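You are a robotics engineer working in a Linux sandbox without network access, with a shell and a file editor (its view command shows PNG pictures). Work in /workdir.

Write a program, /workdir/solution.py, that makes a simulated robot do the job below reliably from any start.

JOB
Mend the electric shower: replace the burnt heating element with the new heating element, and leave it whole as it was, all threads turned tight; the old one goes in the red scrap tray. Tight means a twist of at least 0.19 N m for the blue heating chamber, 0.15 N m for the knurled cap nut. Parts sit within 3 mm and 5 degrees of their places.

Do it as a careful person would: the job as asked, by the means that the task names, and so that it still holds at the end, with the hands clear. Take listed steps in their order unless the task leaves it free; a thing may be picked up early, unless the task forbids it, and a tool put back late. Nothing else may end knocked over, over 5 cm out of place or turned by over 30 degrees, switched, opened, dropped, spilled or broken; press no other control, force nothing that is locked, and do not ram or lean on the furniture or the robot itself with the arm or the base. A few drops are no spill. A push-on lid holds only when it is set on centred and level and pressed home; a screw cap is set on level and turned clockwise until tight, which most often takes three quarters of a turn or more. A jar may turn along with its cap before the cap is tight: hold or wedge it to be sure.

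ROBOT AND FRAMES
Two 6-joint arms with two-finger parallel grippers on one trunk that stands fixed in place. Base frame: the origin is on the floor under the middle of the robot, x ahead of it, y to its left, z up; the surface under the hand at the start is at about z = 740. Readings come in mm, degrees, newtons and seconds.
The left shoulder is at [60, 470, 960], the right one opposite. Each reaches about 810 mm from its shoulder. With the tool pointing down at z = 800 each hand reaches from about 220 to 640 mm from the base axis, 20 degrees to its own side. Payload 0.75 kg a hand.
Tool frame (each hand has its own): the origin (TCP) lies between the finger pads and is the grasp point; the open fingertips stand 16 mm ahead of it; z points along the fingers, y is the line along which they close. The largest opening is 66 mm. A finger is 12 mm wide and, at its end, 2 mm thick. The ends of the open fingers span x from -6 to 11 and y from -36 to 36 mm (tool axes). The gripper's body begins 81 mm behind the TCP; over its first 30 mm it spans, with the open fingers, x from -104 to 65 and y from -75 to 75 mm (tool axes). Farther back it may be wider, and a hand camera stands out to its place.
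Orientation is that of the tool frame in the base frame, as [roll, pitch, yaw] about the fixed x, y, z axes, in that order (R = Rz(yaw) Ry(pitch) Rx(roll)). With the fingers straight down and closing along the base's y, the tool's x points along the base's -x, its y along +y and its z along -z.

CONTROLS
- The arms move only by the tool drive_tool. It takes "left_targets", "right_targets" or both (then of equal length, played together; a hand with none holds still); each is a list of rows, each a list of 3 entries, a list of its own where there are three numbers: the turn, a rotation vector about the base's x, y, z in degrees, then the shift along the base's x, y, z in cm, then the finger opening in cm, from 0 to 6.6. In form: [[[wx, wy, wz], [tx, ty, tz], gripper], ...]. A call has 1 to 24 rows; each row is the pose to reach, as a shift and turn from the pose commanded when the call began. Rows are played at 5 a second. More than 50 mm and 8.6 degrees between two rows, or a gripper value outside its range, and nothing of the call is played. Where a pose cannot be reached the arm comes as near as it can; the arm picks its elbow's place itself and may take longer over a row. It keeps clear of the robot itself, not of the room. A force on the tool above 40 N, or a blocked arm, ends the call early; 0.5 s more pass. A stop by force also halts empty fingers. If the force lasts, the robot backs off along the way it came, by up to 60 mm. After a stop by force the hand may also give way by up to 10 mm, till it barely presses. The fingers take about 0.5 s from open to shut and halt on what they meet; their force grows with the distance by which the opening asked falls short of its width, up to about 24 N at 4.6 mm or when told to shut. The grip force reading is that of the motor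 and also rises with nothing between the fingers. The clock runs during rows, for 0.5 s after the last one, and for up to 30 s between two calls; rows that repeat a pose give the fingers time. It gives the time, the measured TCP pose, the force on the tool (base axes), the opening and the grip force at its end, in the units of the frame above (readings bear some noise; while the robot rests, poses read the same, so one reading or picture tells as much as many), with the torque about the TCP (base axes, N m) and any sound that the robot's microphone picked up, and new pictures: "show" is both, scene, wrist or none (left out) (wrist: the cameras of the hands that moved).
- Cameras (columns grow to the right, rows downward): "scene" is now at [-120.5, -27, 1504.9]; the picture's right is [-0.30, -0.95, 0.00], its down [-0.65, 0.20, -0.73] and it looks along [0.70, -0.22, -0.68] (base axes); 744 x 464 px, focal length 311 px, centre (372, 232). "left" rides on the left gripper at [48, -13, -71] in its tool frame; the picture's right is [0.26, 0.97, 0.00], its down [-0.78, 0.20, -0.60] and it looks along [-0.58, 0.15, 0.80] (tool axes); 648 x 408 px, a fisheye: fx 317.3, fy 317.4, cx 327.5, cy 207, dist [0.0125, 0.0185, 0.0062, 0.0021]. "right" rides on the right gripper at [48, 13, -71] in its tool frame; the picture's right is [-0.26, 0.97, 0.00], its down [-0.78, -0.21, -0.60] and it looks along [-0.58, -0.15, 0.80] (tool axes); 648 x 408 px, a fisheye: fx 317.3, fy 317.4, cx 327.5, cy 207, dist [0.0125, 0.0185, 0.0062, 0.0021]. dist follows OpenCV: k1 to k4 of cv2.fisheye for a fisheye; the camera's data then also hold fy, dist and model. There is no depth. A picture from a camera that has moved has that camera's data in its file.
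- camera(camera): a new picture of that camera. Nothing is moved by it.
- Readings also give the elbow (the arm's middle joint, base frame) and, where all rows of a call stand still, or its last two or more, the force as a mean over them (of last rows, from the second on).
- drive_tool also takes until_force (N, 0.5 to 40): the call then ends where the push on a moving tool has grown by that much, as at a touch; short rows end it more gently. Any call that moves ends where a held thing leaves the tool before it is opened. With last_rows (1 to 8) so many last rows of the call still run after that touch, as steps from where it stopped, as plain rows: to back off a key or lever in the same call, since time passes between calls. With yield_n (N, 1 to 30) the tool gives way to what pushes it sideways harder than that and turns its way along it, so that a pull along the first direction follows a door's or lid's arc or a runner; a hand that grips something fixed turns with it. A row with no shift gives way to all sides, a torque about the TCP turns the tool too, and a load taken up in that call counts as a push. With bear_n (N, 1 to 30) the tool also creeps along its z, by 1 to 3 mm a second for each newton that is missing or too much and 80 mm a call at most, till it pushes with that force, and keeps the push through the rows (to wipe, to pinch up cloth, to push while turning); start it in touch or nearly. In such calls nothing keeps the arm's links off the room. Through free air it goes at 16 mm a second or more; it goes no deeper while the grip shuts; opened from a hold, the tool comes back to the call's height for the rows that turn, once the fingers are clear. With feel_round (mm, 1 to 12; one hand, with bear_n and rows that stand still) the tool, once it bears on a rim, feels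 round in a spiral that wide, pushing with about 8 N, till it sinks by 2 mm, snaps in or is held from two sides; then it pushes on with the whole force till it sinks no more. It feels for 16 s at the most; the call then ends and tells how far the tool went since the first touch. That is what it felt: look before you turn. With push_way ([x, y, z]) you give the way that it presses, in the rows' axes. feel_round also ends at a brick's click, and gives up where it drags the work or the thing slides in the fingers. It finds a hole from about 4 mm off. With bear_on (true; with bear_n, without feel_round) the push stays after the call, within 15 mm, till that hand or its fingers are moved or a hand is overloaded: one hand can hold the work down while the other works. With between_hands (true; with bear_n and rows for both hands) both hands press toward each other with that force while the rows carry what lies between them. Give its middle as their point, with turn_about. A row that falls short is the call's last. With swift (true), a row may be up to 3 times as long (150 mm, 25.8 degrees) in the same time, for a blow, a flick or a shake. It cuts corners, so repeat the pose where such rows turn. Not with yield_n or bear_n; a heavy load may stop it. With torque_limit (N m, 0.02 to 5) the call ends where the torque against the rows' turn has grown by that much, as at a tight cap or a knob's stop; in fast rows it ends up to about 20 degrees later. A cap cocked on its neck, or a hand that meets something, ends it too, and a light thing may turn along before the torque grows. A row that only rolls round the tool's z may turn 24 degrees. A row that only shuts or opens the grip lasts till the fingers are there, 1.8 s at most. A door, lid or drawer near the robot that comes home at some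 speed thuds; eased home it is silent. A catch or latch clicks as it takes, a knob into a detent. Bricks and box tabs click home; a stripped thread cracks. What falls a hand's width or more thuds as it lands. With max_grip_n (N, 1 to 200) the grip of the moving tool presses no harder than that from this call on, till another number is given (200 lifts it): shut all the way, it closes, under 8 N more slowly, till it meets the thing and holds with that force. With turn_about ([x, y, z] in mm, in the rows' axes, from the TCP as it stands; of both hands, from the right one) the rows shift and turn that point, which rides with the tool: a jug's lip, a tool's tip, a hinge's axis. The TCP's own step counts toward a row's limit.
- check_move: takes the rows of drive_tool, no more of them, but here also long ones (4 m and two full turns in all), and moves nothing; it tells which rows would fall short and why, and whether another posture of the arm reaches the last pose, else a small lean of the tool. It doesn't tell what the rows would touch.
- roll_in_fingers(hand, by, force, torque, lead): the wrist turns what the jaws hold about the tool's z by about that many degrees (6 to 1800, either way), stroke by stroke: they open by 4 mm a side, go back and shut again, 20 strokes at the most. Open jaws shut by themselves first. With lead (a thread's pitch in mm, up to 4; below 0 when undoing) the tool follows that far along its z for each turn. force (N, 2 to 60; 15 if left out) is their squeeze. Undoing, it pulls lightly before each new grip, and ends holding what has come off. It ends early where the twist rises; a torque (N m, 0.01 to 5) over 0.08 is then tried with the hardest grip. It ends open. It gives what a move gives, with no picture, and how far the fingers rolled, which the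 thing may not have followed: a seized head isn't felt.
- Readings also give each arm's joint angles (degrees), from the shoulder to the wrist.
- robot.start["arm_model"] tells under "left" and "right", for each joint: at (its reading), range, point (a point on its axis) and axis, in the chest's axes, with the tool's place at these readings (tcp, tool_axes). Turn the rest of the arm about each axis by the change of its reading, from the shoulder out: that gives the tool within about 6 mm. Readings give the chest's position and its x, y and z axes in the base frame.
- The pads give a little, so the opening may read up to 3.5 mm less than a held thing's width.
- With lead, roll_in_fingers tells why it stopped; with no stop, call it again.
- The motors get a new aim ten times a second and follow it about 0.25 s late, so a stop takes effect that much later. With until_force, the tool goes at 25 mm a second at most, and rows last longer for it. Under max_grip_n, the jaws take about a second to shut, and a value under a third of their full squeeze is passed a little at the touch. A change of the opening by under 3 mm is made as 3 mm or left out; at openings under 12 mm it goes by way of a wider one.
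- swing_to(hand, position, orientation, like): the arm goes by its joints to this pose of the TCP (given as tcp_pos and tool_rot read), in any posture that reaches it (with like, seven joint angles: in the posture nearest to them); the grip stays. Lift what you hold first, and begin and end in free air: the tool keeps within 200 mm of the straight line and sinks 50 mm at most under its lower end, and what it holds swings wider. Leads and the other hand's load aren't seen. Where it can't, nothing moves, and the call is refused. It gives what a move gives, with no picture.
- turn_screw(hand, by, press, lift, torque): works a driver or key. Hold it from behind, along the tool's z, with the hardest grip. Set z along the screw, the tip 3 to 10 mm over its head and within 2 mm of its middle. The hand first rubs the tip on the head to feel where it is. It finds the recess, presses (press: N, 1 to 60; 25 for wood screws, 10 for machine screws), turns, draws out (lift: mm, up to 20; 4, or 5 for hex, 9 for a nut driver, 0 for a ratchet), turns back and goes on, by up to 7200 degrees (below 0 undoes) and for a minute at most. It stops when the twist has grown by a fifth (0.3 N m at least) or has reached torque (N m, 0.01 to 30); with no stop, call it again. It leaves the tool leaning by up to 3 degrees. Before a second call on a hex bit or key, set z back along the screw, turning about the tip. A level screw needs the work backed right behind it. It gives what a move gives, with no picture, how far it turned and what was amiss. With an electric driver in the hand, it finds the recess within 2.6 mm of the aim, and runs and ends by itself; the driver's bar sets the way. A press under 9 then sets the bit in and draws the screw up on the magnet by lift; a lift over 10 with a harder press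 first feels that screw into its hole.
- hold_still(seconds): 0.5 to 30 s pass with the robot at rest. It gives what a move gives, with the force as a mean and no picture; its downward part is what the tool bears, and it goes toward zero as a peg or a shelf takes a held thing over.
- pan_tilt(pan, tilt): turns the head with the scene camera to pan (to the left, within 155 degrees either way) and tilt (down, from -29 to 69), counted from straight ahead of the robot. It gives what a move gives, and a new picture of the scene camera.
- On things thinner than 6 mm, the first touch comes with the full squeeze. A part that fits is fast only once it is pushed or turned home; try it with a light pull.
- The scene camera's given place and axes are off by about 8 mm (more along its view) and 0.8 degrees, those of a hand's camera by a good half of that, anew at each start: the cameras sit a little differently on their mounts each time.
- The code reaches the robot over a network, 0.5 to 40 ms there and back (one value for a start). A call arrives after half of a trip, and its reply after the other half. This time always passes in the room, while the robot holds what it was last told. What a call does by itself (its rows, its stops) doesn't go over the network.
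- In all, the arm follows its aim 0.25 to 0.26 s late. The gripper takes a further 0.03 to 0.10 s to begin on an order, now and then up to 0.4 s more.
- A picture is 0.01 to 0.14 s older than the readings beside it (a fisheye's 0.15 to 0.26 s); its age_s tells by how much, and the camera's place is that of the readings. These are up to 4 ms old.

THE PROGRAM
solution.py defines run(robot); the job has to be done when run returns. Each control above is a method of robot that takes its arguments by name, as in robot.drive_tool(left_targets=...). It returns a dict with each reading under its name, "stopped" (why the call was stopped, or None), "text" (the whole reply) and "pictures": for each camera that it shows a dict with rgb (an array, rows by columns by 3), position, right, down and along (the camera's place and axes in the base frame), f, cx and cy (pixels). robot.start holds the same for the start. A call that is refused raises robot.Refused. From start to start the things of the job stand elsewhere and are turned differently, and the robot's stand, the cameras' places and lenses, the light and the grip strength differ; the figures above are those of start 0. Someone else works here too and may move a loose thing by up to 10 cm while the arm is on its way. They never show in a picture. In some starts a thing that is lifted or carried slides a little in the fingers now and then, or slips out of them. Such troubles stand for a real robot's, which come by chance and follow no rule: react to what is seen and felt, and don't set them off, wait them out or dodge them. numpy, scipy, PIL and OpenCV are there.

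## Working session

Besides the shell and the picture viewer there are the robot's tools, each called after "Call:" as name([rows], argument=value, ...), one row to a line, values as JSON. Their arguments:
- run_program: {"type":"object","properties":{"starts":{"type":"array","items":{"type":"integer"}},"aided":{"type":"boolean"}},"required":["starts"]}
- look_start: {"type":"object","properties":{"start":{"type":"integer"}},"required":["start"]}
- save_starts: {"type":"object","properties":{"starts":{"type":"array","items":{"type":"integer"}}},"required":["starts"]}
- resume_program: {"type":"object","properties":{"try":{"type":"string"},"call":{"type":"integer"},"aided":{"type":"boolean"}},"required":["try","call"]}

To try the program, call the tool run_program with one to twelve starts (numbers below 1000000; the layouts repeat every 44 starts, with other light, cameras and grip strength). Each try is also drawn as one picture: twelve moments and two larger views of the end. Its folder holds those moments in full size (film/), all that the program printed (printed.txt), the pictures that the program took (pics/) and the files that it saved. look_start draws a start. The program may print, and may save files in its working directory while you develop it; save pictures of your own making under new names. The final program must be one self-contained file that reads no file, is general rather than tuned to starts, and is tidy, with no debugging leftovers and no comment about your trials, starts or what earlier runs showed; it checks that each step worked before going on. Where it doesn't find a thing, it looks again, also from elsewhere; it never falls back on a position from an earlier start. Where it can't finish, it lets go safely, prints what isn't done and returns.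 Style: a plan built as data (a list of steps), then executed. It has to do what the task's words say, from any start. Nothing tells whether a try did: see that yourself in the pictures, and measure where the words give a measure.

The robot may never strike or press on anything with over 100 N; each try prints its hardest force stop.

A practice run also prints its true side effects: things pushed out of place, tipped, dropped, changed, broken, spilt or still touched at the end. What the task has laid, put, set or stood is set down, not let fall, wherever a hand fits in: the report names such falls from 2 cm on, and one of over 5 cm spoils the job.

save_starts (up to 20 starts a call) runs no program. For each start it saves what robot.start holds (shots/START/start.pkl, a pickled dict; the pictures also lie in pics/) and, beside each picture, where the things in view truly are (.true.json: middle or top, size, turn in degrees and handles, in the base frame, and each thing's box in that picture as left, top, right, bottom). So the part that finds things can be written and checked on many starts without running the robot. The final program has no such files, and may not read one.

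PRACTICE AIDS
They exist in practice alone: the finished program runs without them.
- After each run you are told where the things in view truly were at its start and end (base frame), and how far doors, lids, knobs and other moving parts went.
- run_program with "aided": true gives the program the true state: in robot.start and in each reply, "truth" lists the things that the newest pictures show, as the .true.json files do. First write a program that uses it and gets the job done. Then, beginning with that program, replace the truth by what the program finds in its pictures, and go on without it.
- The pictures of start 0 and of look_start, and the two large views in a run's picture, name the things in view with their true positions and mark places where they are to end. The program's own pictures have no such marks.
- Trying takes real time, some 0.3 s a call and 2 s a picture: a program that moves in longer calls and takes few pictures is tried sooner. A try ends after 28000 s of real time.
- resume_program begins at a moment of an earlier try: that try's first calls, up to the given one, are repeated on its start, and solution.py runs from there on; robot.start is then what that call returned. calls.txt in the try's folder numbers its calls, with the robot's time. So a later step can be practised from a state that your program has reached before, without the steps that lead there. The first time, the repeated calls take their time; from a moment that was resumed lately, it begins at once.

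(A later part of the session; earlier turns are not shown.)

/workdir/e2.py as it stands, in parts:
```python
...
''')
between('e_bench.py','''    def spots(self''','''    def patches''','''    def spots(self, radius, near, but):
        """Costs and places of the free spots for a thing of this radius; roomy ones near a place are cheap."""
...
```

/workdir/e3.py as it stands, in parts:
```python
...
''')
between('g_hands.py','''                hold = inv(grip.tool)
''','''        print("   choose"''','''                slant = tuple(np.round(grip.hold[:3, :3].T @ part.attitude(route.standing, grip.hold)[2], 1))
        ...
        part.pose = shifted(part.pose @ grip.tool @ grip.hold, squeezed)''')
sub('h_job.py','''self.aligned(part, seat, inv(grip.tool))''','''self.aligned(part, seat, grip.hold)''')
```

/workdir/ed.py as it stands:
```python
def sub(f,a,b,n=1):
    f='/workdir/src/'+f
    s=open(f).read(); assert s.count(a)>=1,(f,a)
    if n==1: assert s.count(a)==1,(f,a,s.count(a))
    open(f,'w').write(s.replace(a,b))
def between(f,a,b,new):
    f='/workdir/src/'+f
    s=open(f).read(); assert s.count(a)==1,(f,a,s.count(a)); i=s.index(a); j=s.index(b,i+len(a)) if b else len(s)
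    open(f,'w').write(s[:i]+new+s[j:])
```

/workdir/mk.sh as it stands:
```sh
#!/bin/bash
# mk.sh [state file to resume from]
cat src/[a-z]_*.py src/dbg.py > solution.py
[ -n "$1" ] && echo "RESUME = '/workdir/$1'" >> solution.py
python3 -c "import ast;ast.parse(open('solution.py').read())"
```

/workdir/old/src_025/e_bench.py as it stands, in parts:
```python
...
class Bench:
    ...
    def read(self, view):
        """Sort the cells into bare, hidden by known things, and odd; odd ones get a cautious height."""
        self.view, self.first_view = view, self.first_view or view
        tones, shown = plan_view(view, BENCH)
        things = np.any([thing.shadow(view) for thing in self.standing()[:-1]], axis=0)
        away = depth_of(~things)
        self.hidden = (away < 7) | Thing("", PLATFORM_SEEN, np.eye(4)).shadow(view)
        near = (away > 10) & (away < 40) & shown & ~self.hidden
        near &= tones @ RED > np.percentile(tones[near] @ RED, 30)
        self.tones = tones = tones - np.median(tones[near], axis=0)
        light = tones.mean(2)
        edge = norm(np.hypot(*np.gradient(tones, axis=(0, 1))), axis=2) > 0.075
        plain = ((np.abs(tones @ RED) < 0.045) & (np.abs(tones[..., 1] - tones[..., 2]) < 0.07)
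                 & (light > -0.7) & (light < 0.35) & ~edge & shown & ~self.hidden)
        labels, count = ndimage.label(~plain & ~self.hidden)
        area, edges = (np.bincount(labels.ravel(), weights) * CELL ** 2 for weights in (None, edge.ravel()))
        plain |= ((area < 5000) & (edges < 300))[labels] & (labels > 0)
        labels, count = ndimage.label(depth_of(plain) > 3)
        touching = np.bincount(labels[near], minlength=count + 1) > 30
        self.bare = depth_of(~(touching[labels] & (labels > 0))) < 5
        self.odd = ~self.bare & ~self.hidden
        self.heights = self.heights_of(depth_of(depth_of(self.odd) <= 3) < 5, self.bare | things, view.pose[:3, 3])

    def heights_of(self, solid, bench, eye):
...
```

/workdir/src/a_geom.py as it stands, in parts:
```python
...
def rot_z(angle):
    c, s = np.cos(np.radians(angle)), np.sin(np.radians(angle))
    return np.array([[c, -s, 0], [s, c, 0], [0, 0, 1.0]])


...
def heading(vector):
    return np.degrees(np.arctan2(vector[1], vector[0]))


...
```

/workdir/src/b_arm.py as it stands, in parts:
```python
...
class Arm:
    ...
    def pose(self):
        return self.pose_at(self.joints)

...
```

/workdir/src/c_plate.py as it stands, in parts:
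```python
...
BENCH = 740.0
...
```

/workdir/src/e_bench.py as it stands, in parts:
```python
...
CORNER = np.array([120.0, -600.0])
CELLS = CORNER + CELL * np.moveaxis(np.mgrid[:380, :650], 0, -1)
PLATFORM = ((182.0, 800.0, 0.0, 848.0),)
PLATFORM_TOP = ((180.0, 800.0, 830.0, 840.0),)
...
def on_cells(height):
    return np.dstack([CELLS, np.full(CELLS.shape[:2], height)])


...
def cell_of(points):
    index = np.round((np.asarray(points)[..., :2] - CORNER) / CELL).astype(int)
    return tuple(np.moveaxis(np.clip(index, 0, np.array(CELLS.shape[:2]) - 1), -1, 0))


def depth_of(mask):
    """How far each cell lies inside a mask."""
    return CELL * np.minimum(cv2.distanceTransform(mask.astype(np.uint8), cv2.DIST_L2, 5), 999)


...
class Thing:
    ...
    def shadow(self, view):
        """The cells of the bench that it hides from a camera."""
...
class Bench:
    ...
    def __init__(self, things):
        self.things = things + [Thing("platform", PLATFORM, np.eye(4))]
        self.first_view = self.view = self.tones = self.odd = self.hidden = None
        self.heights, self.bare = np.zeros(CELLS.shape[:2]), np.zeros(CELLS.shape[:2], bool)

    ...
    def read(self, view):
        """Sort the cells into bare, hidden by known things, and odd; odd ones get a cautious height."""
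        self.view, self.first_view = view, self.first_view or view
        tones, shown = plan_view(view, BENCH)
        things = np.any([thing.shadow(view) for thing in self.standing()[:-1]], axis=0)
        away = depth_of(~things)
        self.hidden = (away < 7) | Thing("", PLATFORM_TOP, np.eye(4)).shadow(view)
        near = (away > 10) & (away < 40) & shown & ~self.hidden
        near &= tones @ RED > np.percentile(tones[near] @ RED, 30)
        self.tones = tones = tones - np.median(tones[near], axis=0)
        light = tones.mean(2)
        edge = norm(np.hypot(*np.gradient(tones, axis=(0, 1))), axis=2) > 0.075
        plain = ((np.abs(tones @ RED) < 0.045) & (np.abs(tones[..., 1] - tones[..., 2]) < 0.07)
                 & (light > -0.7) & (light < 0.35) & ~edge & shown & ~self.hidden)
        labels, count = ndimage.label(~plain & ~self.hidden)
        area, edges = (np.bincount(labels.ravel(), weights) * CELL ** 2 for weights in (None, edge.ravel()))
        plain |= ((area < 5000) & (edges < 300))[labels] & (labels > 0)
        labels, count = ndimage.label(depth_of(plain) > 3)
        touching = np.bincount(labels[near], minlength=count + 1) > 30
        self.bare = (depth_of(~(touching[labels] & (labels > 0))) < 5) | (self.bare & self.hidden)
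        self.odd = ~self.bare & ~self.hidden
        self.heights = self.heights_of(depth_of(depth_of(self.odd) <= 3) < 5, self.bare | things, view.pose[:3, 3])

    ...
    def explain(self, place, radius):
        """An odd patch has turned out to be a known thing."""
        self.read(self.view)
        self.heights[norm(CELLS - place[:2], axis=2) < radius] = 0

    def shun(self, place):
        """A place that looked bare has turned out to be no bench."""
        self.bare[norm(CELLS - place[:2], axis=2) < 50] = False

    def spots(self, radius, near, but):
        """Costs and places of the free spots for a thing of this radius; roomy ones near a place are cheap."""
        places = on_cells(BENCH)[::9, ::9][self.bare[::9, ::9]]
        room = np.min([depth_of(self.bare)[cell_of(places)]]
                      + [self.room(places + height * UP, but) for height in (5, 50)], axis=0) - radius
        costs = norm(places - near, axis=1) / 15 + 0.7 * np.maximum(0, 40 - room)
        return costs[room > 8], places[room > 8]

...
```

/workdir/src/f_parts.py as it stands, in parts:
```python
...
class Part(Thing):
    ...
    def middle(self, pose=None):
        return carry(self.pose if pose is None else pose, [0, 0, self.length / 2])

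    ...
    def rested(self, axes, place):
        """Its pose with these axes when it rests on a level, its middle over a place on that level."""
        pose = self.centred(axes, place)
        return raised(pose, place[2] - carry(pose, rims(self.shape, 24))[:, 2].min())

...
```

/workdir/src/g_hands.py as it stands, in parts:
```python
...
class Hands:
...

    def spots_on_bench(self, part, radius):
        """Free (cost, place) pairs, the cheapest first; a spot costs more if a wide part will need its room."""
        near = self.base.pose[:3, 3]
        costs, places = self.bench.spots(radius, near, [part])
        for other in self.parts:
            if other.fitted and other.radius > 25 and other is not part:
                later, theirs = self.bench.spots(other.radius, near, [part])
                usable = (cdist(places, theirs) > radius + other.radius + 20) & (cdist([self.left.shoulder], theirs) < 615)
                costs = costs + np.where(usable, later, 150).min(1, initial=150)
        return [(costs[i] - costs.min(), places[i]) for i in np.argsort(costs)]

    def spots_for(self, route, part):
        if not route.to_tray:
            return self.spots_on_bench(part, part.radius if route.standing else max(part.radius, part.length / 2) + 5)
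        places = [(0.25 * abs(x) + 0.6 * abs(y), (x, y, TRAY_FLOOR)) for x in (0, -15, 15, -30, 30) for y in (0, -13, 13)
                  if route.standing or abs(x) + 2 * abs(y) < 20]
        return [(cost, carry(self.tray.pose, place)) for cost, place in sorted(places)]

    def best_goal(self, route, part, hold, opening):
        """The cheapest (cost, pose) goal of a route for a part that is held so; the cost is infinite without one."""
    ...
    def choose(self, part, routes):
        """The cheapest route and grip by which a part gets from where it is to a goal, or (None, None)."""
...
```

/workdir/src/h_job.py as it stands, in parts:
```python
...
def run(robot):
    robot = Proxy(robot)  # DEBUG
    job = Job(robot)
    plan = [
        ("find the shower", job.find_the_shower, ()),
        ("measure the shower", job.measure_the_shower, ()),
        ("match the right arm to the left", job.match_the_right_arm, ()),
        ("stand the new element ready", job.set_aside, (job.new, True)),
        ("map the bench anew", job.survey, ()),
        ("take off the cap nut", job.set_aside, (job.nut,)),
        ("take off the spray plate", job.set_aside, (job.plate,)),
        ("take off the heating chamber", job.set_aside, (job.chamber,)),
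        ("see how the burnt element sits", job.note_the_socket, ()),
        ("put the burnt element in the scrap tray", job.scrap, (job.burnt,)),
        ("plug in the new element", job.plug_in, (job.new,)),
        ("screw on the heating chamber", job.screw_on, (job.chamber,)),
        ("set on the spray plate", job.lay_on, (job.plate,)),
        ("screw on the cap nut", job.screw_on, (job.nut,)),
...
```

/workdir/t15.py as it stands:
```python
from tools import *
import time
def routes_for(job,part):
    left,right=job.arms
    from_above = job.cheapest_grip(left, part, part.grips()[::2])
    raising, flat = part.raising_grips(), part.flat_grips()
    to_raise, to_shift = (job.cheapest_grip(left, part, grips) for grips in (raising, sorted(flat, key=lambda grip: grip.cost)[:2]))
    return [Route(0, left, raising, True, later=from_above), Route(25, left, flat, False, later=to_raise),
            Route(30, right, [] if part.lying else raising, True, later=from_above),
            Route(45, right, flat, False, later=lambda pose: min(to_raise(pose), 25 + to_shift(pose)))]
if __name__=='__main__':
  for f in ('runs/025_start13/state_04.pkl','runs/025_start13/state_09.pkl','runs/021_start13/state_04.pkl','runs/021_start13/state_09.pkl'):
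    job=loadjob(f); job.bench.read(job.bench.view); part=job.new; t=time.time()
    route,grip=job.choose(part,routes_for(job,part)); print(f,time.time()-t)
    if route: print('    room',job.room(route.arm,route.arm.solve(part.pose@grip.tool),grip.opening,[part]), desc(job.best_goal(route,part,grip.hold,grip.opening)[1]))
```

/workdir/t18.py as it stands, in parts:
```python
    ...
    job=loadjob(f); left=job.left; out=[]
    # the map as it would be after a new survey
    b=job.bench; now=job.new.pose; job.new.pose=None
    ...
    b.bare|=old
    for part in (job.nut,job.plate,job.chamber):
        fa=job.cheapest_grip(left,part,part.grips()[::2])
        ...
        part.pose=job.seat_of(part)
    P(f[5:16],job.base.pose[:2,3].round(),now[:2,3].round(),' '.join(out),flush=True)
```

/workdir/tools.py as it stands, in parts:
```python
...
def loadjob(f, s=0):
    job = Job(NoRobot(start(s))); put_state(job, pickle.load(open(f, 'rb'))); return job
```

View /workdir/m.png

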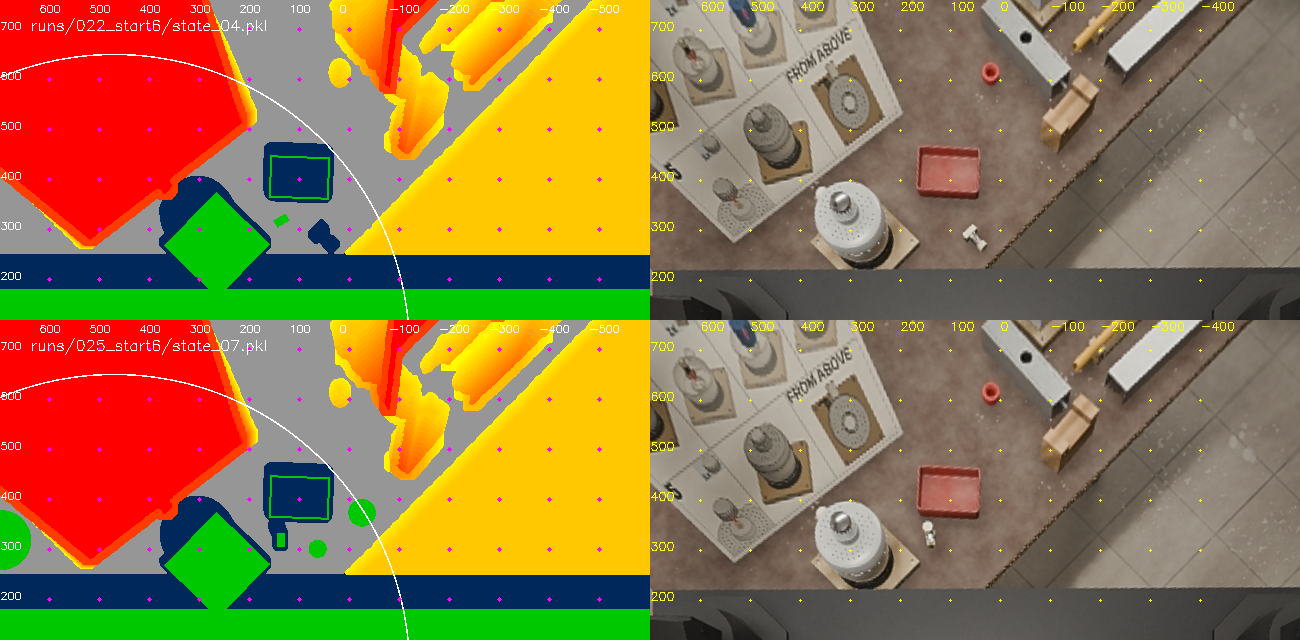

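```bash
cd /workdir && cat > e4.py <<'E'
from ed import *
sub('h_job.py','''        ("map the bench anew", job.survey, ()),
''','')
sub('e_bench.py','''        self.bare = (depth_of(~(touching[labels] & (labels > 0))) < 5) | (self.bare & self.hidden)
        self.odd = ~self.bare & ~self.hidden
''','''        self.bare = depth_of(~(touching[labels] & (labels > 0))) < 5
        self.odd = ~self.bare & ~self.hidden
        self.ground = self.bare | (self.hidden & ~platform & (depth_of(~self.odd) > 12))
''')
sub('e_bench.py','''        away = depth_of(~things)
        self.hidden = (away < 7) | Thing("", PLATFORM_TOP, np.eye(4)).shadow(view)
''','''        away, platform = depth_of(~things), Thing("", PLATFORM_TOP, np.eye(4)).shadow(view)
        self.hidden = (away < 7) | platform
''')
sub('e_bench.py','''self.first_view = self.view = self.tones = self.odd = self.hidden = None
        self.heights, self.bare = np.zeros(CELLS.shape[:2]), np.zeros(CELLS.shape[:2], bool)''','''self.first_view = self.view = self.tones = self.bare = self.odd = self.hidden = self.ground = None
        self.heights = np.zeros(CELLS.shape[:2])''')
sub('e_bench.py','''self.bare[norm(CELLS - place[:2], axis=2) < 50] = False''','''self.ground[norm(CELLS - place[:2], axis=2) < 50] = False''')
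sub('e_bench.py','''        places = on_cells(BENCH)[::9, ::9][self.bare[::9, ::9]]
        room = np.min([depth_of(self.bare)[cell_of(places)]]''','''        depth = depth_of(np.pad(self.ground, 1))[1:-1, 1:-1]
        places = on_cells(BENCH)[::6, ::6][depth[::6, ::6] > radius]
        room = np.min([depth[cell_of(places)]]''')
sub('e_bench.py','''np.mgrid[:380, :650]''','''np.mgrid[:380, :720]''')
between('g_hands.py','''    def spots_on_bench''','''    def spots_for''','''    def spots_on_bench(self, part, radius):
        """Free (cost, place) pairs, the cheapest first; a spot costs more the fewer ways it leaves for the wide parts."""
        near = self.base.pose[:3, 3]
        costs, places = self.bench.spots(radius, near, [part])
        ways, last, last_radius = np.ones((len(places), 1), np.float32), np.zeros((1, 3)), 0.0
        for other in self.parts:
            if other.fitted and other.radius > 25 and other is not part:
                theirs = self.bench.spots(other.radius, near, [part])[1]
                theirs = theirs[norm((theirs - self.left.shoulder)[:, :2], axis=1) < 585]
                ways = ways @ (cdist(last, theirs) > last_radius + other.radius + 15)
                ways *= cdist(places, theirs) > radius + other.radius + 15
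                last, last_radius = theirs, other.radius
        costs += 150 / np.sqrt(1 + ways.sum(1))
        return [(costs[i] - costs.min(), places[i]) for i in np.argsort(costs)]

''')
E
python3 e4.py; ./mk.sh; python3 - <<'E'
s=open('t18.py').read()
a=s.index('    # the map as it'); b=s.index('    for part in (job.nut')
s=s[:a]+'''    b=job.bench; t0=time.time()
    F=f.replace('state_04','state_03'); d=open(f.replace('state_04.pkl','log.txt')).read()
    import re
    m=re.search(r'sight new element .*? p\\[(.*?)\\] z\\[(.*?)\\] yaw(\\S+)',d[:d.index('choose new')].split('\\n')[-2])
    a=lambda s:np.array([float(x) for x in s.split()])
    job=loadjob(F); left=job.left; part=job.new; z=a(m[2]); pose=part.rested(rot_z(heading(z))@part.rests[0],np.zeros(3)); pose[:2,3]=a(m[1])[:2]; part.pose=pose
    job.bench.explain(part.middle(),40)
    for i in range(4):
        route,grip=job.choose(part,routes_for(job,part))
        if route is None: out.append('NONE'); break
        out.append(str(route.cost)); part.pose=job.best_goal(route,part,grip.hold,grip.opening)[1]
        if route.standing: break
    now=part.pose
'''+s[b:].replace("flush=True","f't{time.time()-t0:.0f}',flush=True")
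open('t18.py','w').write(s)
E
L=$(ls runs/02[2-5]_*/state_04.pkl); (python3 t18.py $(echo "$L" | awk 'NR%2') > o1.txt & python3 t18.py $(echo "$L" | awk 'NR%2==0') > o2.txt; wait); cat o1.txt o2.txt | sort -k2 | sed 's/\.//g'
```

```text
025_start6/ [269 265] [293  65] NONE 12@[312 132] 20@[528 120] 12@[396 216] inf 2 5 3 t4
022_start6/ [269 265] [294  65] NONE 11@[312 132] 21@[528 120] 12@[396 216] inf 2 5 3 t4
025_start13 [367 -11] [263  62] NONE 7@[384 132] 12@[324 228] 15@[288 120] inf 1 4 2 t1
025_start17 [373 -11] [ 310 -126] NONE 7@[396 132] 13@[324 228] 19@[288 120] inf 1 3 2 t1
023_start17 [373 -11] [ 311 -127] NONE 7@[396 132] 11@[324 228] 18@[288 120] inf 1 3 2 t1
025_start39 [377  -7] [348 141] NONE 4@[420 132] 0@[516 204] 11@[372 228] inf 2 0 1 t0
022_start10 [406  30] [269 -89] NONE 8@[408 168] 1@[528 204] 9@[312 180] inf 3 1 1 t1
023_start20 [409  35] [ 237 -134] NONE 10@[444 168] 8@[336 216] 11@[468 252] inf 1 4 3 t1
022_start11 [419  40] [250 -17] NONE 10@[432 180] 14@[336 252] 9@[288  72] inf 0 4 3 t1
024_start32 [419  43] [303 -90] NONE 8@[420 180] 9@[336 264] 7@[492 228] inf 0 4 2 t1
023_start15 [419 133] [332  13] NONE 11@[420 276] 6@[504 360] 12@[324 276] inf 4 1 3 t1
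025_start41 [420 141] [332  48] NONE 7@[444 276] 11@[336 324] 7@[516 324] inf 0 5 3 t1
024_start30 [421  37] [306 -68] NONE 4@[288   0] 1@[420 216] 8@[300 180] inf 2 0 1 t1
022_start4/ [421 147] [305 116] NONE 8@[420 288] 5@[528 336] 10@[324 288] inf 5 1 4 t1
024_start27 [424  45] [306  64] NONE 8@[408 180] 0@[492 264] 10@[312 192] inf 3 0 5 t1
023_start16 [425  41] [319 -25] NONE 4@[288  84] 1@[420 216] 7@[300 180] inf 2 1 2 t1
023_start19 [427  50] [ 390 -247] NONE 8@[432 192] 9@[336 264] 5@[468 276] inf 1 4 1 t0
022_start7/ [427  92] [422   1] NONE 9@[444 228] 10@[336 276] 11@[312 -48] inf 2 4 2 t1
022_start9/ [428  50] [556 -30] NONE 8@[432 192] 1@[540 240] 10@[336 192] inf 2 1 1 t0
025_start40 [428  99] [385 -61] NONE 5@[432 240] 10@[336 312] 6@[528 252] inf 1 5 3 t1
022_start5/ [429  50] [340  61] NONE 8@[432 192] 0@[540 252] 9@[336 204] inf 3 0 2 t0
022_start0/ [429  52] [ 283 -194] NONE 5@[432 192] 9@[336 264] 3@[468 288] inf 1 4 3 t1
023_start22 [429 107] [379 -32] NONE 10@[384 240] 7@[456 336] 12@[300 252] inf 5 2 5 t1
024_start33 [433  90] [376   1] NONE 5@[300  60] 1@[432 264] 4@[564 252] inf 0 0 3 t1
022_start1/ [434  36] [282  -8] NONE 6@[396 168] 3@[480 252] 8@[312 180] inf 1 0 2 t1
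024_start25 [434 142] [442 -12] NONE 10@[300 108] 2@[444 324] 3@[348   0] inf 0 1 2 t1
025_start37 [437  57] [325  60] NONE 9@[444 192] 7@[348 264] 7@[516 240] inf 1 3 6 t1
024_start26 [438  50] [323 -56] NONE 6@[444 192] 7@[348 264] 9@[492 264] inf 3 3 0 t1
022_start3/ [458  74] [357 -67] NONE 10@[324  84] 2@[492 252] 8@[360 228] inf 3 1 5 t1
023_start14 [466  85] [480 -71] NONE 6@[468 228] 1@[576 276] 8@[372 228] inf 2 0 0 t1
023_start23 [468  97] [324 -81] NONE 7@[468 240] 10@[372 312] 3@[528 300] inf 0 5 1 t0
022_start8/ [470  87] [398 -36] NONE 9@[336  60] 1@[468 264] 9@[348 228] inf 3 0 2 t1
023_start21 [475  94] [ 372 -172] NONE 9@[468 228] 7@[384 312] 5@[540 276] inf 1 3 4 t1
023_start24 [476  93] [348  -8] NONE 9@[480 228] 2@[576 300] 6@[384 240] inf 1 1 4 t1
025_start43 [477  87] [420 -23] NONE 6@[480 228] 6@[384 300] 10@[516 312] inf 1 3 0 t0
022_start2/ [478 203] [430 103] NONE 8@[504 336] 8@[396 384] 6@[588 360] inf 0 4 3 t1
024_start34 [479  82] [ 546 -107] NONE 9@[492 216] 4@[384 264] 2@[540 288] inf 0 2 4 t1
023_start18 [479 152] [399  -9] NONE 9@[480 288] 8@[384 360] 6@[564 300] inf 2 4 4 t1
025_start18 [479 152] [399  -9] NONE 9@[480 288] 8@[384 360] 6@[564 300] inf 2 4 4 t1
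025_start38 [479 210] [452  58] NONE 9@[480 348] 9@[396 432] 5@[528 420] inf 1 4 3 t1
023_start12 [481 100] [ 337 -111] NONE 9@[348 144] 1@[480 276] 13@[360 240] inf 2 0 1 t1
025_start42 [483 139] [385  34] NONE 6@[348 168] 1@[480 312] 12@[612 288] inf 4 0 4 t1
024_start28 [515 132] [ 333 -100] NONE 5@[504 276] 8@[420 360] 4@[384 144] inf 0 3 2 t1
024_start31 [517 135] [374  74] NONE 9@[384 180] 2@[504 312] 9@[384 276] inf 3 1 4 t1
024_start35 [526 147] [427  90] NONE 5@[528 288] 6@[624 360] 6@[432 300] inf 1 2 0 t1
024_start29 [530 190] [386 116] NONE 10@[528 324] 1@[600 420] 6@[432 336] inf 1 0 7 t1
025_start29 [530 191] [385 116] NONE 10@[528 324] 1@[600 420] 6@[432 336] inf 1 0 7 t0
024_start36 [532 150] [416 119] NONE 6@[528 288] 8@[444 372] 7@[600 336] inf 1 2 3 t1
```

```bash
cd /workdir && sed -i 's/part.rests\[0\],np.zeros(3))/part.rests[0],BENCH*UP)/' t18.py; L=$(ls runs/02[2-5]_*/state_04.pkl); (python3 t18.py $(echo "$L" | awk 'NR%2') > o1.txt & python3 t18.py $(echo "$L" | awk 'NR%2==0') > o2.txt; wait); cat o1.txt o2.txt | sort -k2 | sed 's/\.//g' | awk 'NR<16 || /inf|NONE|None/ || /t[1-9][0-9]$/'
```

```text
025_start6/ [269 265] [288  96] 25 0 14@[396 204] 21@[528 120] 13@[372 -24] 2 4 5 2 t5
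022_start6/ [269 265] [288  96] 25 0 15@[396 204] 21@[528 120] 15@[372 -24] 2 4 5 2 t7
025_start13 [367 -11] [348 120] 25 0 15@[288 168] 11@[384 228] 25@[276 108] 1 1 2 4 t8
025_start17 [373 -11] [360 120] 45 0 13@[288 132] 13@[384 228] 28@[276 204] 1 3 2 3 t33
023_start17 [373 -11] [372 120] 45 0 12@[300 132] 9@[396 228] 25@[288 204] 1 3 2 3 t34
025_start39 [377  -7] [372 132] 25 0 6@[444 132] 0@[540 204] 8@[300 132] 1 1 0 1 t1
022_start10 [406  30] [408 168] 25 0 10@[336 168] 1@[516 204] 11@[396 252] 1 2 0 4 t2
023_start20 [409  35] [408 168] 0 12@[312 168] 10@[468 264] 15@[336 252] 2 4 1 5 t1
022_start11 [419  40] [288  72] 25 0 10@[432 180] 14@[336 252] 9@[468 288] 1 1 4 3 t2
024_start32 [419  43] [288  72] 25 0 8@[420 180] 9@[336 264] 7@[492 228] 1 0 4 2 t1
023_start15 [419 133] [420 264] 25 0 8@[384   0] 6@[456 372] 10@[336 276] 2 4 2 2 t1
025_start41 [420 141] [288 144] 25 0 7@[444 276] 11@[336 324] 7@[516 324] 3 0 5 3 t2
024_start30 [421  37] [420 168] 25 0 4@[288   0] 1@[528 216] 9@[324 180] 2 2 0 1 t3
022_start4/ [421 147] [420 288] 25 0 5@[492 288] 18@[432 384] 10@[336 288] 3 4 3 1 t8
024_start27 [424  45] [420 180] 25 0 3@[288  12] 7@[372 288] 5@[492 204] 1 1 3 1 t1
023_start19 [427  50] [432 192] 45 0 10@[348 192] 9@[468 288] 12@[324 276] 2 4 1 4 t31
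022_start9/ [428  50] [432 192] 45 0 11@[360 192] 5@[552 252] 11@[420 276] 1 2 0 3 t20
022_start0/ [429  52] [420 192] 45 0 10@[348 192] 16@[396 288] 6@[300  48] 3 0 3 4 t29
023_start21 [475  94] [480 228] 45 0 9@[384 228] 2@[528 324] 8@[396 312] 2 3 0 3 t16
024_start34 [479  82] [348  72] 45 25 0 9@[492 216] 4@[384 264] 2@[540 288] 1 0 2 4 t17
023_start12 [481 100] [348 132] 25 0 8@[480 240] 1@[588 288] 7@[384 252] 1 2 0 1 t11
024_start28 [515 132] [384 144] 45 0 5@[504 276] 9@[420 360] 5@[384  72] 1 0 3 2 t16
```

Call:
run_program(starts=[50,57,61,83,64,54,55,44,53,78,101,94])

```text
start 50: the program ran to its end; ended at 632 s after 378 calls; force stops 0; side effects: none; picture: runs/027_start50/film.png
truly, at the start (base frame, mm): grey spray plate middle [269.0, 262.0, 840.0], turned -45.0 degrees; new heating element middle [275.0, 45.0, 749.0], turned -46.0 degrees; knurled cap nut middle [269.0, 262.0, 868.0], turned -45.0 degrees; scrap top [402.0, 97.0, 744.0], turned -3.0 degrees; red scrap tray middle [402.0, 97.0, 752.0], turned -3.0 degrees; leaflet middle [476.0, 413.0, 873.0], turned -53.0 degrees; notched timber block middle [502.0, -134.0, 765.0], turned -41.0 degrees; red grommet middle [594.0, 14.0, 749.0], turned -45.0 degrees; punched steel stud middle [640.0, -53.0, 757.0], turned 42.0 degrees
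truly, at the end (base frame, mm): grey spray plate middle [269.0, 261.0, 840.0], turned -45.0 degrees; knurled cap nut middle [269.0, 262.0, 868.0], turned -170.0 degrees; burnt heating element middle [401.0, 99.0, 767.0], turned -100.0 degrees; scrap top [402.0, 97.0, 744.0], turned -3.0 degrees; leaflet middle [476.0, 413.0, 873.0], turned -53.0 degrees

start 57: the program ran to its end; ended at 1246 s after 467 calls; force stops 0; side effects: none; picture: runs/027_start57/film.png
truly, at the start (base frame, mm): grey spray plate middle [375.0, -5.0, 840.0], turned -90.0 degrees; new heating element middle [262.0, 45.0, 749.0], turned -21.0 degrees; knurled cap nut middle [375.0, -5.0, 868.0], turned -90.0 degrees; scrap top [316.0, -173.0, 744.0], turned -156.0 degrees; red scrap tray middle [316.0, -173.0, 752.0], turned -156.0 degrees; leaflet middle [604.0, -2.0, 873.0], turned -82.0 degrees; red grommet middle [430.0, -410.0, 749.0], turned -90.0 degrees; notched timber block middle [260.0, -450.0, 765.0], turned -86.0 degrees
truly, at the end (base frame, mm): grey spray plate middle [332.0, 221.0, 758.0], turned -89.0 degrees; new heating element middle [262.0, 45.0, 749.0], turned -21.0 degrees; blue heating chamber middle [282.0, 125.0, 780.0], turned -14.0 degrees; knurled cap nut middle [415.0, 139.0, 750.0], turned -98.0 degrees; burnt heating element middle [307.0, -153.0, 767.0], turned -158.0 degrees; scrap top [316.0, -173.0, 744.0], turned -156.0 degrees; notched timber block middle [260.0, -450.0, 765.0], turned -86.0 degrees; punched steel stud middle [415.0, -490.0, 757.0], turned -3.0 degrees; red grommet middle [430.0, -410.0, 749.0], turned -90.0 degrees; yellow conduit middle [344.0, -685.0, 762.0], turned -90.0 degrees; head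 track middle [260.0, -710.0, 755.0], turned -92.0 degrees; red scrap tray middle [316.0, -173.0, 752.0], turned -156.0 degrees
trouble (stand the new element ready): the new element is nowhere to be seen
trouble (stand the new element ready): the new element is nowhere to be seen
trouble (plug in the new element): no hand can get at the new element
trouble (plug in the new element): no hand can get at the new element
trouble (plug in the new element): no hand can get at the new element
trouble (plug in the new element): no hand can get at the new element
trouble (plug in the new element): no hand can get at the new element
trouble (plug in the new element): no hand can get at the new element
trouble (plug in the new element): no hand can get at the new element
trouble (plug in the new element): no hand can get at the new element
not done: plug in the new element; screw on the heating chamber; set on the spray plate; screw on the cap nut;

start 61: the program ran to its end; ended at 764 s after 444 calls; force stops 0; side effects: none; picture: runs/027_start61/film.png
truly, at the start (base frame, mm): grey spray plate middle [375.0, -5.0, 840.0], turned -90.0 degrees; new heating element middle [293.0, -129.0, 749.0], turned -66.0 degrees; knurled cap nut middle [375.0, -5.0, 868.0], turned -90.0 degrees; scrap top [352.0, -262.0, 744.0], turned -1.0 degrees; red scrap tray middle [352.0, -262.0, 752.0], turned -1.0 degrees; leaflet middle [620.0, 30.0, 873.0], turned -81.0 degrees; notched timber block middle [260.0, -450.0, 765.0], turned -86.0 degrees; red grommet middle [430.0, -410.0, 749.0], turned -90.0 degrees
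truly, at the end (base frame, mm): grey spray plate middle [375.0, -5.0, 840.0], turned -92.0 degrees; knurled cap nut middle [375.0, -5.0, 868.0], turned 173.0 degrees; burnt heating element middle [358.0, -258.0, 767.0], turned -179.0 degrees; scrap top [353.0, -262.0, 744.0], turned -1.0 degrees; notched timber block middle [260.0, -450.0, 765.0], turned -86.0 degrees; punched steel stud middle [415.0, -490.0, 757.0], turned -3.0 degrees; red grommet middle [430.0, -410.0, 749.0], turned -90.0 degrees; yellow conduit middle [344.0, -685.0, 762.0], turned -90.0 degrees; red scrap tray middle [353.0, -262.0, 752.0], turned -1.0 degrees; head track middle [260.0, -710.0, 755.0], turned -92.0 degrees

start 83: the program ran to its end; ended at 711 s after 467 calls; force stops 0; side effects: none; picture: runs/027_start83/film.png
truly, at the start (base frame, mm): grey spray plate middle [375.0, -5.0, 840.0], turned -90.0 degrees; new heating element middle [324.0, 147.0, 749.0], turned -102.0 degrees; knurled cap nut middle [375.0, -5.0, 868.0], turned -90.0 degrees; scrap top [397.0, -192.0, 744.0], turned 131.0 degrees; red scrap tray middle [397.0, -192.0, 752.0], turned 131.0 degrees; leaflet middle [621.0, -99.0, 873.0], turned -82.0 degrees; red grommet middle [430.0, -410.0, 749.0], turned -90.0 degrees; notched timber block middle [260.0, -450.0, 765.0], turned -86.0 degrees; punched steel stud middle [415.0, -490.0, 757.0], turned -3.0 degrees
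truly, at the end (base frame, mm): grey spray plate middle [376.0, -6.0, 840.0], turned -91.0 degrees; knurled cap nut middle [375.0, -5.0, 868.0], turned -76.0 degrees; burnt heating element middle [391.0, -191.0, 767.0], turned -173.0 degrees; scrap top [397.0, -192.0, 744.0], turned 131.0 degrees; notched timber block middle [260.0, -450.0, 765.0], turned -86.0 degrees; punched steel stud middle [415.0, -490.0, 757.0], turned -3.0 degrees; red grommet middle [430.0, -410.0, 749.0], turned -90.0 degrees; yellow conduit middle [344.0, -685.0, 762.0], turned -90.0 degrees; head track middle [260.0, -710.0, 755.0], turned -92.0 degrees; red scrap tray middle [397.0, -192.0, 752.0], turned 131.0 degrees
trouble (put the burnt element in the scrap tray): the burnt element is not where it was

start 64: the program ran to its end; ended at 649 s after 421 calls; force stops 0; side effects: none; picture: runs/027_start64/film.png
truly, at the start (base frame, mm): grey spray plate middle [425.0, 45.0, 840.0], turned -90.0 degrees; new heating element middle [267.0, -108.0, 749.0], turned 150.0 degrees; knurled cap nut middle [425.0, 45.0, 868.0], turned -90.0 degrees; scrap top [372.0, -145.0, 744.0], turned 24.0 degrees; red scrap tray middle [372.0, -145.0, 752.0], turned 24.0 degrees; notched timber block middle [310.0, -400.0, 765.0], turned -86.0 degrees; red grommet middle [480.0, -360.0, 749.0], turned -90.0 degrees; leaflet middle [676.0, 116.0, 873.0], turned -93.0 degrees; punched steel stud middle [465.0, -440.0, 757.0], turned -3.0 degrees
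truly, at the end (base frame, mm): grey spray plate middle [426.0, 44.0, 840.0], turned -92.0 degrees; knurled cap nut middle [425.0, 45.0, 868.0], turned 138.0 degrees; burnt heating element middle [371.0, -135.0, 767.0], turned -153.0 degrees; scrap top [372.0, -145.0, 744.0], turned 24.0 degrees; notched timber block middle [310.0, -400.0, 765.0], turned -86.0 degrees; punched steel stud middle [465.0, -440.0, 757.0], turned -3.0 degrees; yellow conduit middle [394.0, -635.0, 762.0], turned -90.0 degrees; head track middle [310.0, -660.0, 755.0], turned -92.0 degrees; red grommet middle [480.0, -360.0, 749.0], turned -90.0 degrees

start 54: the program ran to its end; ended at 1102 s after 570 calls; force stops 0; side effects: sh chamber on the floor; picture: runs/027_start54/film.png
truly, at the start (base frame, mm): grey spray plate middle [425.0, 45.0, 840.0], turned -90.0 degrees; new heating element middle [281.0, -100.0, 749.0], turned -26.0 degrees; knurled cap nut middle [425.0, 45.0, 868.0], turned -90.0 degrees; scrap top [491.0, -95.0, 744.0], turned -88.0 degrees; red scrap tray middle [491.0, -95.0, 752.0], turned -88.0 degrees; notched timber block middle [310.0, -400.0, 765.0], turned -86.0 degrees
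truly, at the end (base frame, mm): grey spray plate middle [592.0, 254.0, 758.0], turned -89.0 degrees; new heating element middle [425.0, 45.0, 811.0], turned -86.0 degrees; knurled cap nut middle [497.0, 181.0, 750.0], turned -173.0 degrees; burnt heating element middle [491.0, -99.0, 767.0], turned -9.0 degrees; scrap top [491.0, -95.0, 744.0], turned -88.0 degrees; notched timber block middle [310.0, -400.0, 765.0], turned -86.0 degrees; punched steel stud middle [465.0, -440.0, 757.0], turned -3.0 degrees; yellow conduit middle [394.0, -635.0, 762.0], turned -90.0 degrees; head track middle [310.0, -660.0, 755.0], turned -92.0 degrees; red grommet middle [480.0, -360.0, 749.0], turned -90.0 degrees
trouble (take off the spray plate): the left arm was stopped in row 6 (left hand): the held thing left the too
trouble (letting go): the spray plate slipped from the fingers
trouble (take off the spray plate): the spray plate slipped from the fingers
trouble (screw on the heating chamber): the heating chamber slipped from the fingers
trouble (screw on the heating chamber): no hand can get at the heating chamber
trouble (screw on the heating chamber): no hand can get at the heating chamber
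trouble (screw on the heating chamber): the heating chamber is not where it was
trouble (screw on the heating chamber): no hand can get at the heating chamber
trouble (screw on the heating chamber): no hand can get at the heating chamber
trouble (screw on the heating chamber): no hand can get at the heating chamber
trouble (screw on the heating chamber): no hand can get at the heating chamber
not done: screw on the heating chamber; set on the spray plate; screw on the cap nut; take the hands clear

start 55: the program ran to its end; ended at 656 s after 429 calls; force stops 0; side effects: none; picture: runs/027_start55/film.png
truly, at the start (base frame, mm): grey spray plate middle [425.0, 45.0, 840.0], turned -90.0 degrees; new heating element middle [278.0, -11.0, 749.0], turned 101.0 degrees; knurled cap nut middle [425.0, 45.0, 868.0], turned -90.0 degrees; scrap top [362.0, -141.0, 744.0], turned -18.0 degrees; red scrap tray middle [362.0, -141.0, 752.0], turned -18.0 degrees; leaflet middle [667.0, 67.0, 873.0], turned -75.0 degrees
truly, at the end (base frame, mm): grey spray plate middle [425.0, 44.0, 840.0], turned -92.0 degrees; knurled cap nut middle [425.0, 45.0, 868.0], turned -126.0 degrees; burnt heating element middle [362.0, -144.0, 767.0], turned -160.0 degrees; scrap top [362.0, -141.0, 744.0], turned -18.0 degrees; notched timber block middle [310.0, -400.0, 765.0], turned -86.0 degrees; punched steel stud middle [465.0, -440.0, 757.0], turned -3.0 degrees; yellow conduit middle [394.0, -635.0, 762.0], turned -90.0 degrees; head track middle [310.0, -660.0, 755.0], turned -92.0 degrees; red grommet middle [480.0, -360.0, 749.0], turned -90.0 degrees

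start 44: the program ran to its end; ended at 690 s after 432 calls; force stops 0; side effects: none; picture: runs/027_start44/film.png
truly, at the start (base frame, mm): grey spray plate middle [425.0, 45.0, 840.0], turned -90.0 degrees; new heating element middle [297.0, -214.0, 749.0], turned 53.0 degrees; knurled cap nut middle [425.0, 45.0, 868.0], turned -90.0 degrees; scrap top [417.0, -110.0, 744.0], turned 44.0 degrees; leaflet middle [616.0, 43.0, 873.0], turned -93.0 degrees; red scrap tray middle [417.0, -110.0, 752.0], turned 44.0 degrees; notched timber block middle [310.0, -400.0, 765.0], turned -86.0 degrees
truly, at the end (base frame, mm): grey spray plate middle [425.0, 44.0, 840.0], turned -91.0 degrees; knurled cap nut middle [425.0, 45.0, 868.0], turned -16.0 degrees; burnt heating element middle [420.0, -107.0, 767.0], turned -141.0 degrees; scrap top [417.0, -110.0, 744.0], turned 44.0 degrees; notched timber block middle [310.0, -400.0, 765.0], turned -86.0 degrees; punched steel stud middle [465.0, -440.0, 757.0], turned -3.0 degrees; yellow conduit middle [394.0, -635.0, 762.0], turned -90.0 degrees; head track middle [310.0, -660.0, 755.0], turned -92.0 degrees; red grommet middle [480.0, -360.0, 749.0], turned -90.0 degrees

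start 53: the program ran to its end; ended at 667 s after 420 calls; force stops 0; side effects: none; picture: runs/027_start53/film.png
truly, at the start (base frame, mm): grey spray plate middle [425.0, 45.0, 840.0], turned -90.0 degrees; new heating element middle [559.0, -58.0, 749.0], turned 17.0 degrees; knurled cap nut middle [425.0, 45.0, 868.0], turned -90.0 degrees; scrap top [368.0, -206.0, 744.0], turned -64.0 degrees; red scrap tray middle [368.0, -206.0, 752.0], turned -64.0 degrees; notched timber block middle [310.0, -400.0, 765.0], turned -86.0 degrees; red grommet middle [480.0, -360.0, 749.0], turned -90.0 degrees; punched steel stud middle [465.0, -440.0, 757.0], turned -3.0 degrees
truly, at the end (base frame, mm): grey spray plate middle [426.0, 44.0, 840.0], turned -90.0 degrees; knurled cap nut middle [425.0, 45.0, 868.0], turned -15.0 degrees; burnt heating element middle [365.0, -206.0, 767.0], turned -180.0 degrees; scrap top [368.0, -206.0, 744.0], turned -64.0 degrees; notched timber block middle [310.0, -400.0, 765.0], turned -86.0 degrees; punched steel stud middle [465.0, -440.0, 757.0], turned -3.0 degrees; yellow conduit middle [394.0, -635.0, 762.0], turned -90.0 degrees; head track middle [310.0, -660.0, 755.0], turned -92.0 degrees; red grommet middle [480.0, -360.0, 749.0], turned -90.0 degrees; red scrap tray middle [368.0, -206.0, 752.0], turned -64.0 degrees

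start 78: the program ran to its end; ended at 707 s after 449 calls; force stops 0; side effects: none; picture: runs/027_start78/film.png
truly, at the start (base frame, mm): grey spray plate middle [475.0, 95.0, 840.0], turned -90.0 degrees; new heating element middle [525.0, -98.0, 749.0], turned -84.0 degrees; knurled cap nut middle [475.0, 95.0, 868.0], turned -90.0 degrees; scrap top [387.0, -87.0, 744.0], turned 162.0 degrees; red scrap tray middle [387.0, -87.0, 752.0], turned 162.0 degrees; notched timber block middle [360.0, -350.0, 765.0], turned -86.0 degrees; red grommet middle [530.0, -310.0, 749.0], turned -90.0 degrees; punched steel stud middle [515.0, -390.0, 757.0], turned -3.0 degrees; leaflet middle [678.0, 37.0, 873.0], turned -87.0 degrees
truly, at the end (base frame, mm): grey spray plate middle [476.0, 94.0, 840.0], turned -90.0 degrees; knurled cap nut middle [475.0, 95.0, 868.0], turned -126.0 degrees; burnt heating element middle [388.0, -87.0, 767.0], turned -178.0 degrees; scrap top [387.0, -87.0, 744.0], turned 162.0 degrees; notched timber block middle [360.0, -350.0, 765.0], turned -86.0 degrees; head track middle [360.0, -610.0, 755.0], turned -92.0 degrees; yellow conduit middle [444.0, -585.0, 762.0], turned -90.0 degrees; punched steel stud middle [515.0, -390.0, 757.0], turned -3.0 degrees; red grommet middle [530.0, -310.0, 749.0], turned -90.0 degrees

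start 101: the program ran to its end; ended at 1104 s after 679 calls; force stops 0; side effects: none; picture: runs/027_start101/film.png
truly, at the start (base frame, mm): grey spray plate middle [375.0, -5.0, 840.0], turned -90.0 degrees; new heating element middle [262.0, 45.0, 749.0], turned -21.0 degrees; knurled cap nut middle [375.0, -5.0, 868.0], turned -90.0 degrees; scrap top [316.0, -173.0, 744.0], turned -156.0 degrees; red scrap tray middle [316.0, -173.0, 752.0], turned -156.0 degrees; leaflet middle [604.0, -2.0, 873.0], turned -82.0 degrees; red grommet middle [430.0, -410.0, 749.0], turned -90.0 degrees; notched timber block middle [260.0, -450.0, 765.0], turned -86.0 degrees; punched steel stud middle [415.0, -490.0, 757.0], turned -3.0 degrees
truly, at the end (base frame, mm): grey spray plate middle [352.0, 232.0, 758.0], turned -89.0 degrees; new heating element middle [364.0, 19.0, 804.0], turned -174.0 degrees; blue heating chamber middle [407.0, 130.0, 780.0], turned -139.0 degrees; knurled cap nut middle [321.0, 148.0, 750.0], turned -53.0 degrees; burnt heating element middle [310.0, -163.0, 767.0], turned -162.0 degrees; scrap top [316.0, -173.0, 744.0], turned -156.0 degrees; notched timber block middle [260.0, -450.0, 765.0], turned -86.0 degrees; punched steel stud middle [415.0, -490.0, 757.0], turned -3.0 degrees; red grommet middle [430.0, -410.0, 749.0], turned -90.0 degrees; yellow conduit middle [344.0, -685.0, 762.0], turned -90.0 degrees; head track middle [260.0, -710.0, 755.0], turned -92.0 degrees; red scrap tray middle [316.0, -173.0, 752.0], turned -156.0 degrees
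trouble (stand the new element ready): the fingers did not get down beside the new element
trouble (stand the new element ready): the new element slipped from the fingers
trouble (screw on the heating chamber): the heating chamber lies askew in the fingers
trouble (screw on the heating chamber): the heating chamber lies askew in the fingers
trouble (screw on the heating chamber): the heating chamber lies askew in the fingers
trouble (screw on the heating chamber): the heating chamber lies askew in the fingers
trouble (screw on the heating chamber): the heating chamber lies askew in the fingers
trouble (screw on the heating chamber): the heating chamber lies askew in the fingers
trouble (screw on the heating chamber): the heating chamber lies askew in the fingers
trouble (screw on the heating chamber): the heating chamber lies askew in the fingers
not done: screw on the heating chamber; set on the spray plate; screw on the cap nut; take the hands clear

start 94: the program ran to its end; ended at 640 s after 391 calls; force stops 0; side effects: none; picture: runs/027_start94/film.png
truly, at the start (base frame, mm): grey spray plate middle [269.0, 262.0, 840.0], turned -45.0 degrees; new heating element middle [275.0, 45.0, 749.0], turned -46.0 degrees; knurled cap nut middle [269.0, 262.0, 868.0], turned -45.0 degrees; scrap top [402.0, 97.0, 744.0], turned -3.0 degrees; red scrap tray middle [402.0, 97.0, 752.0], turned -3.0 degrees; leaflet middle [476.0, 413.0, 873.0], turned -53.0 degrees; notched timber block middle [502.0, -134.0, 765.0], turned -41.0 degrees; red grommet middle [594.0, 14.0, 749.0], turned -45.0 degrees; punched steel stud middle [640.0, -53.0, 757.0], turned 42.0 degrees
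truly, at the end (base frame, mm): grey spray plate middle [269.0, 261.0, 840.0], turned -45.0 degrees; knurled cap nut middle [269.0, 262.0, 868.0], turned -169.0 degrees; burnt heating element middle [401.0, 95.0, 767.0], turned -100.0 degrees; scrap top [402.0, 97.0, 744.0], turned -3.0 degrees; leaflet middle [476.0, 413.0, 873.0], turned -53.0 degrees
```

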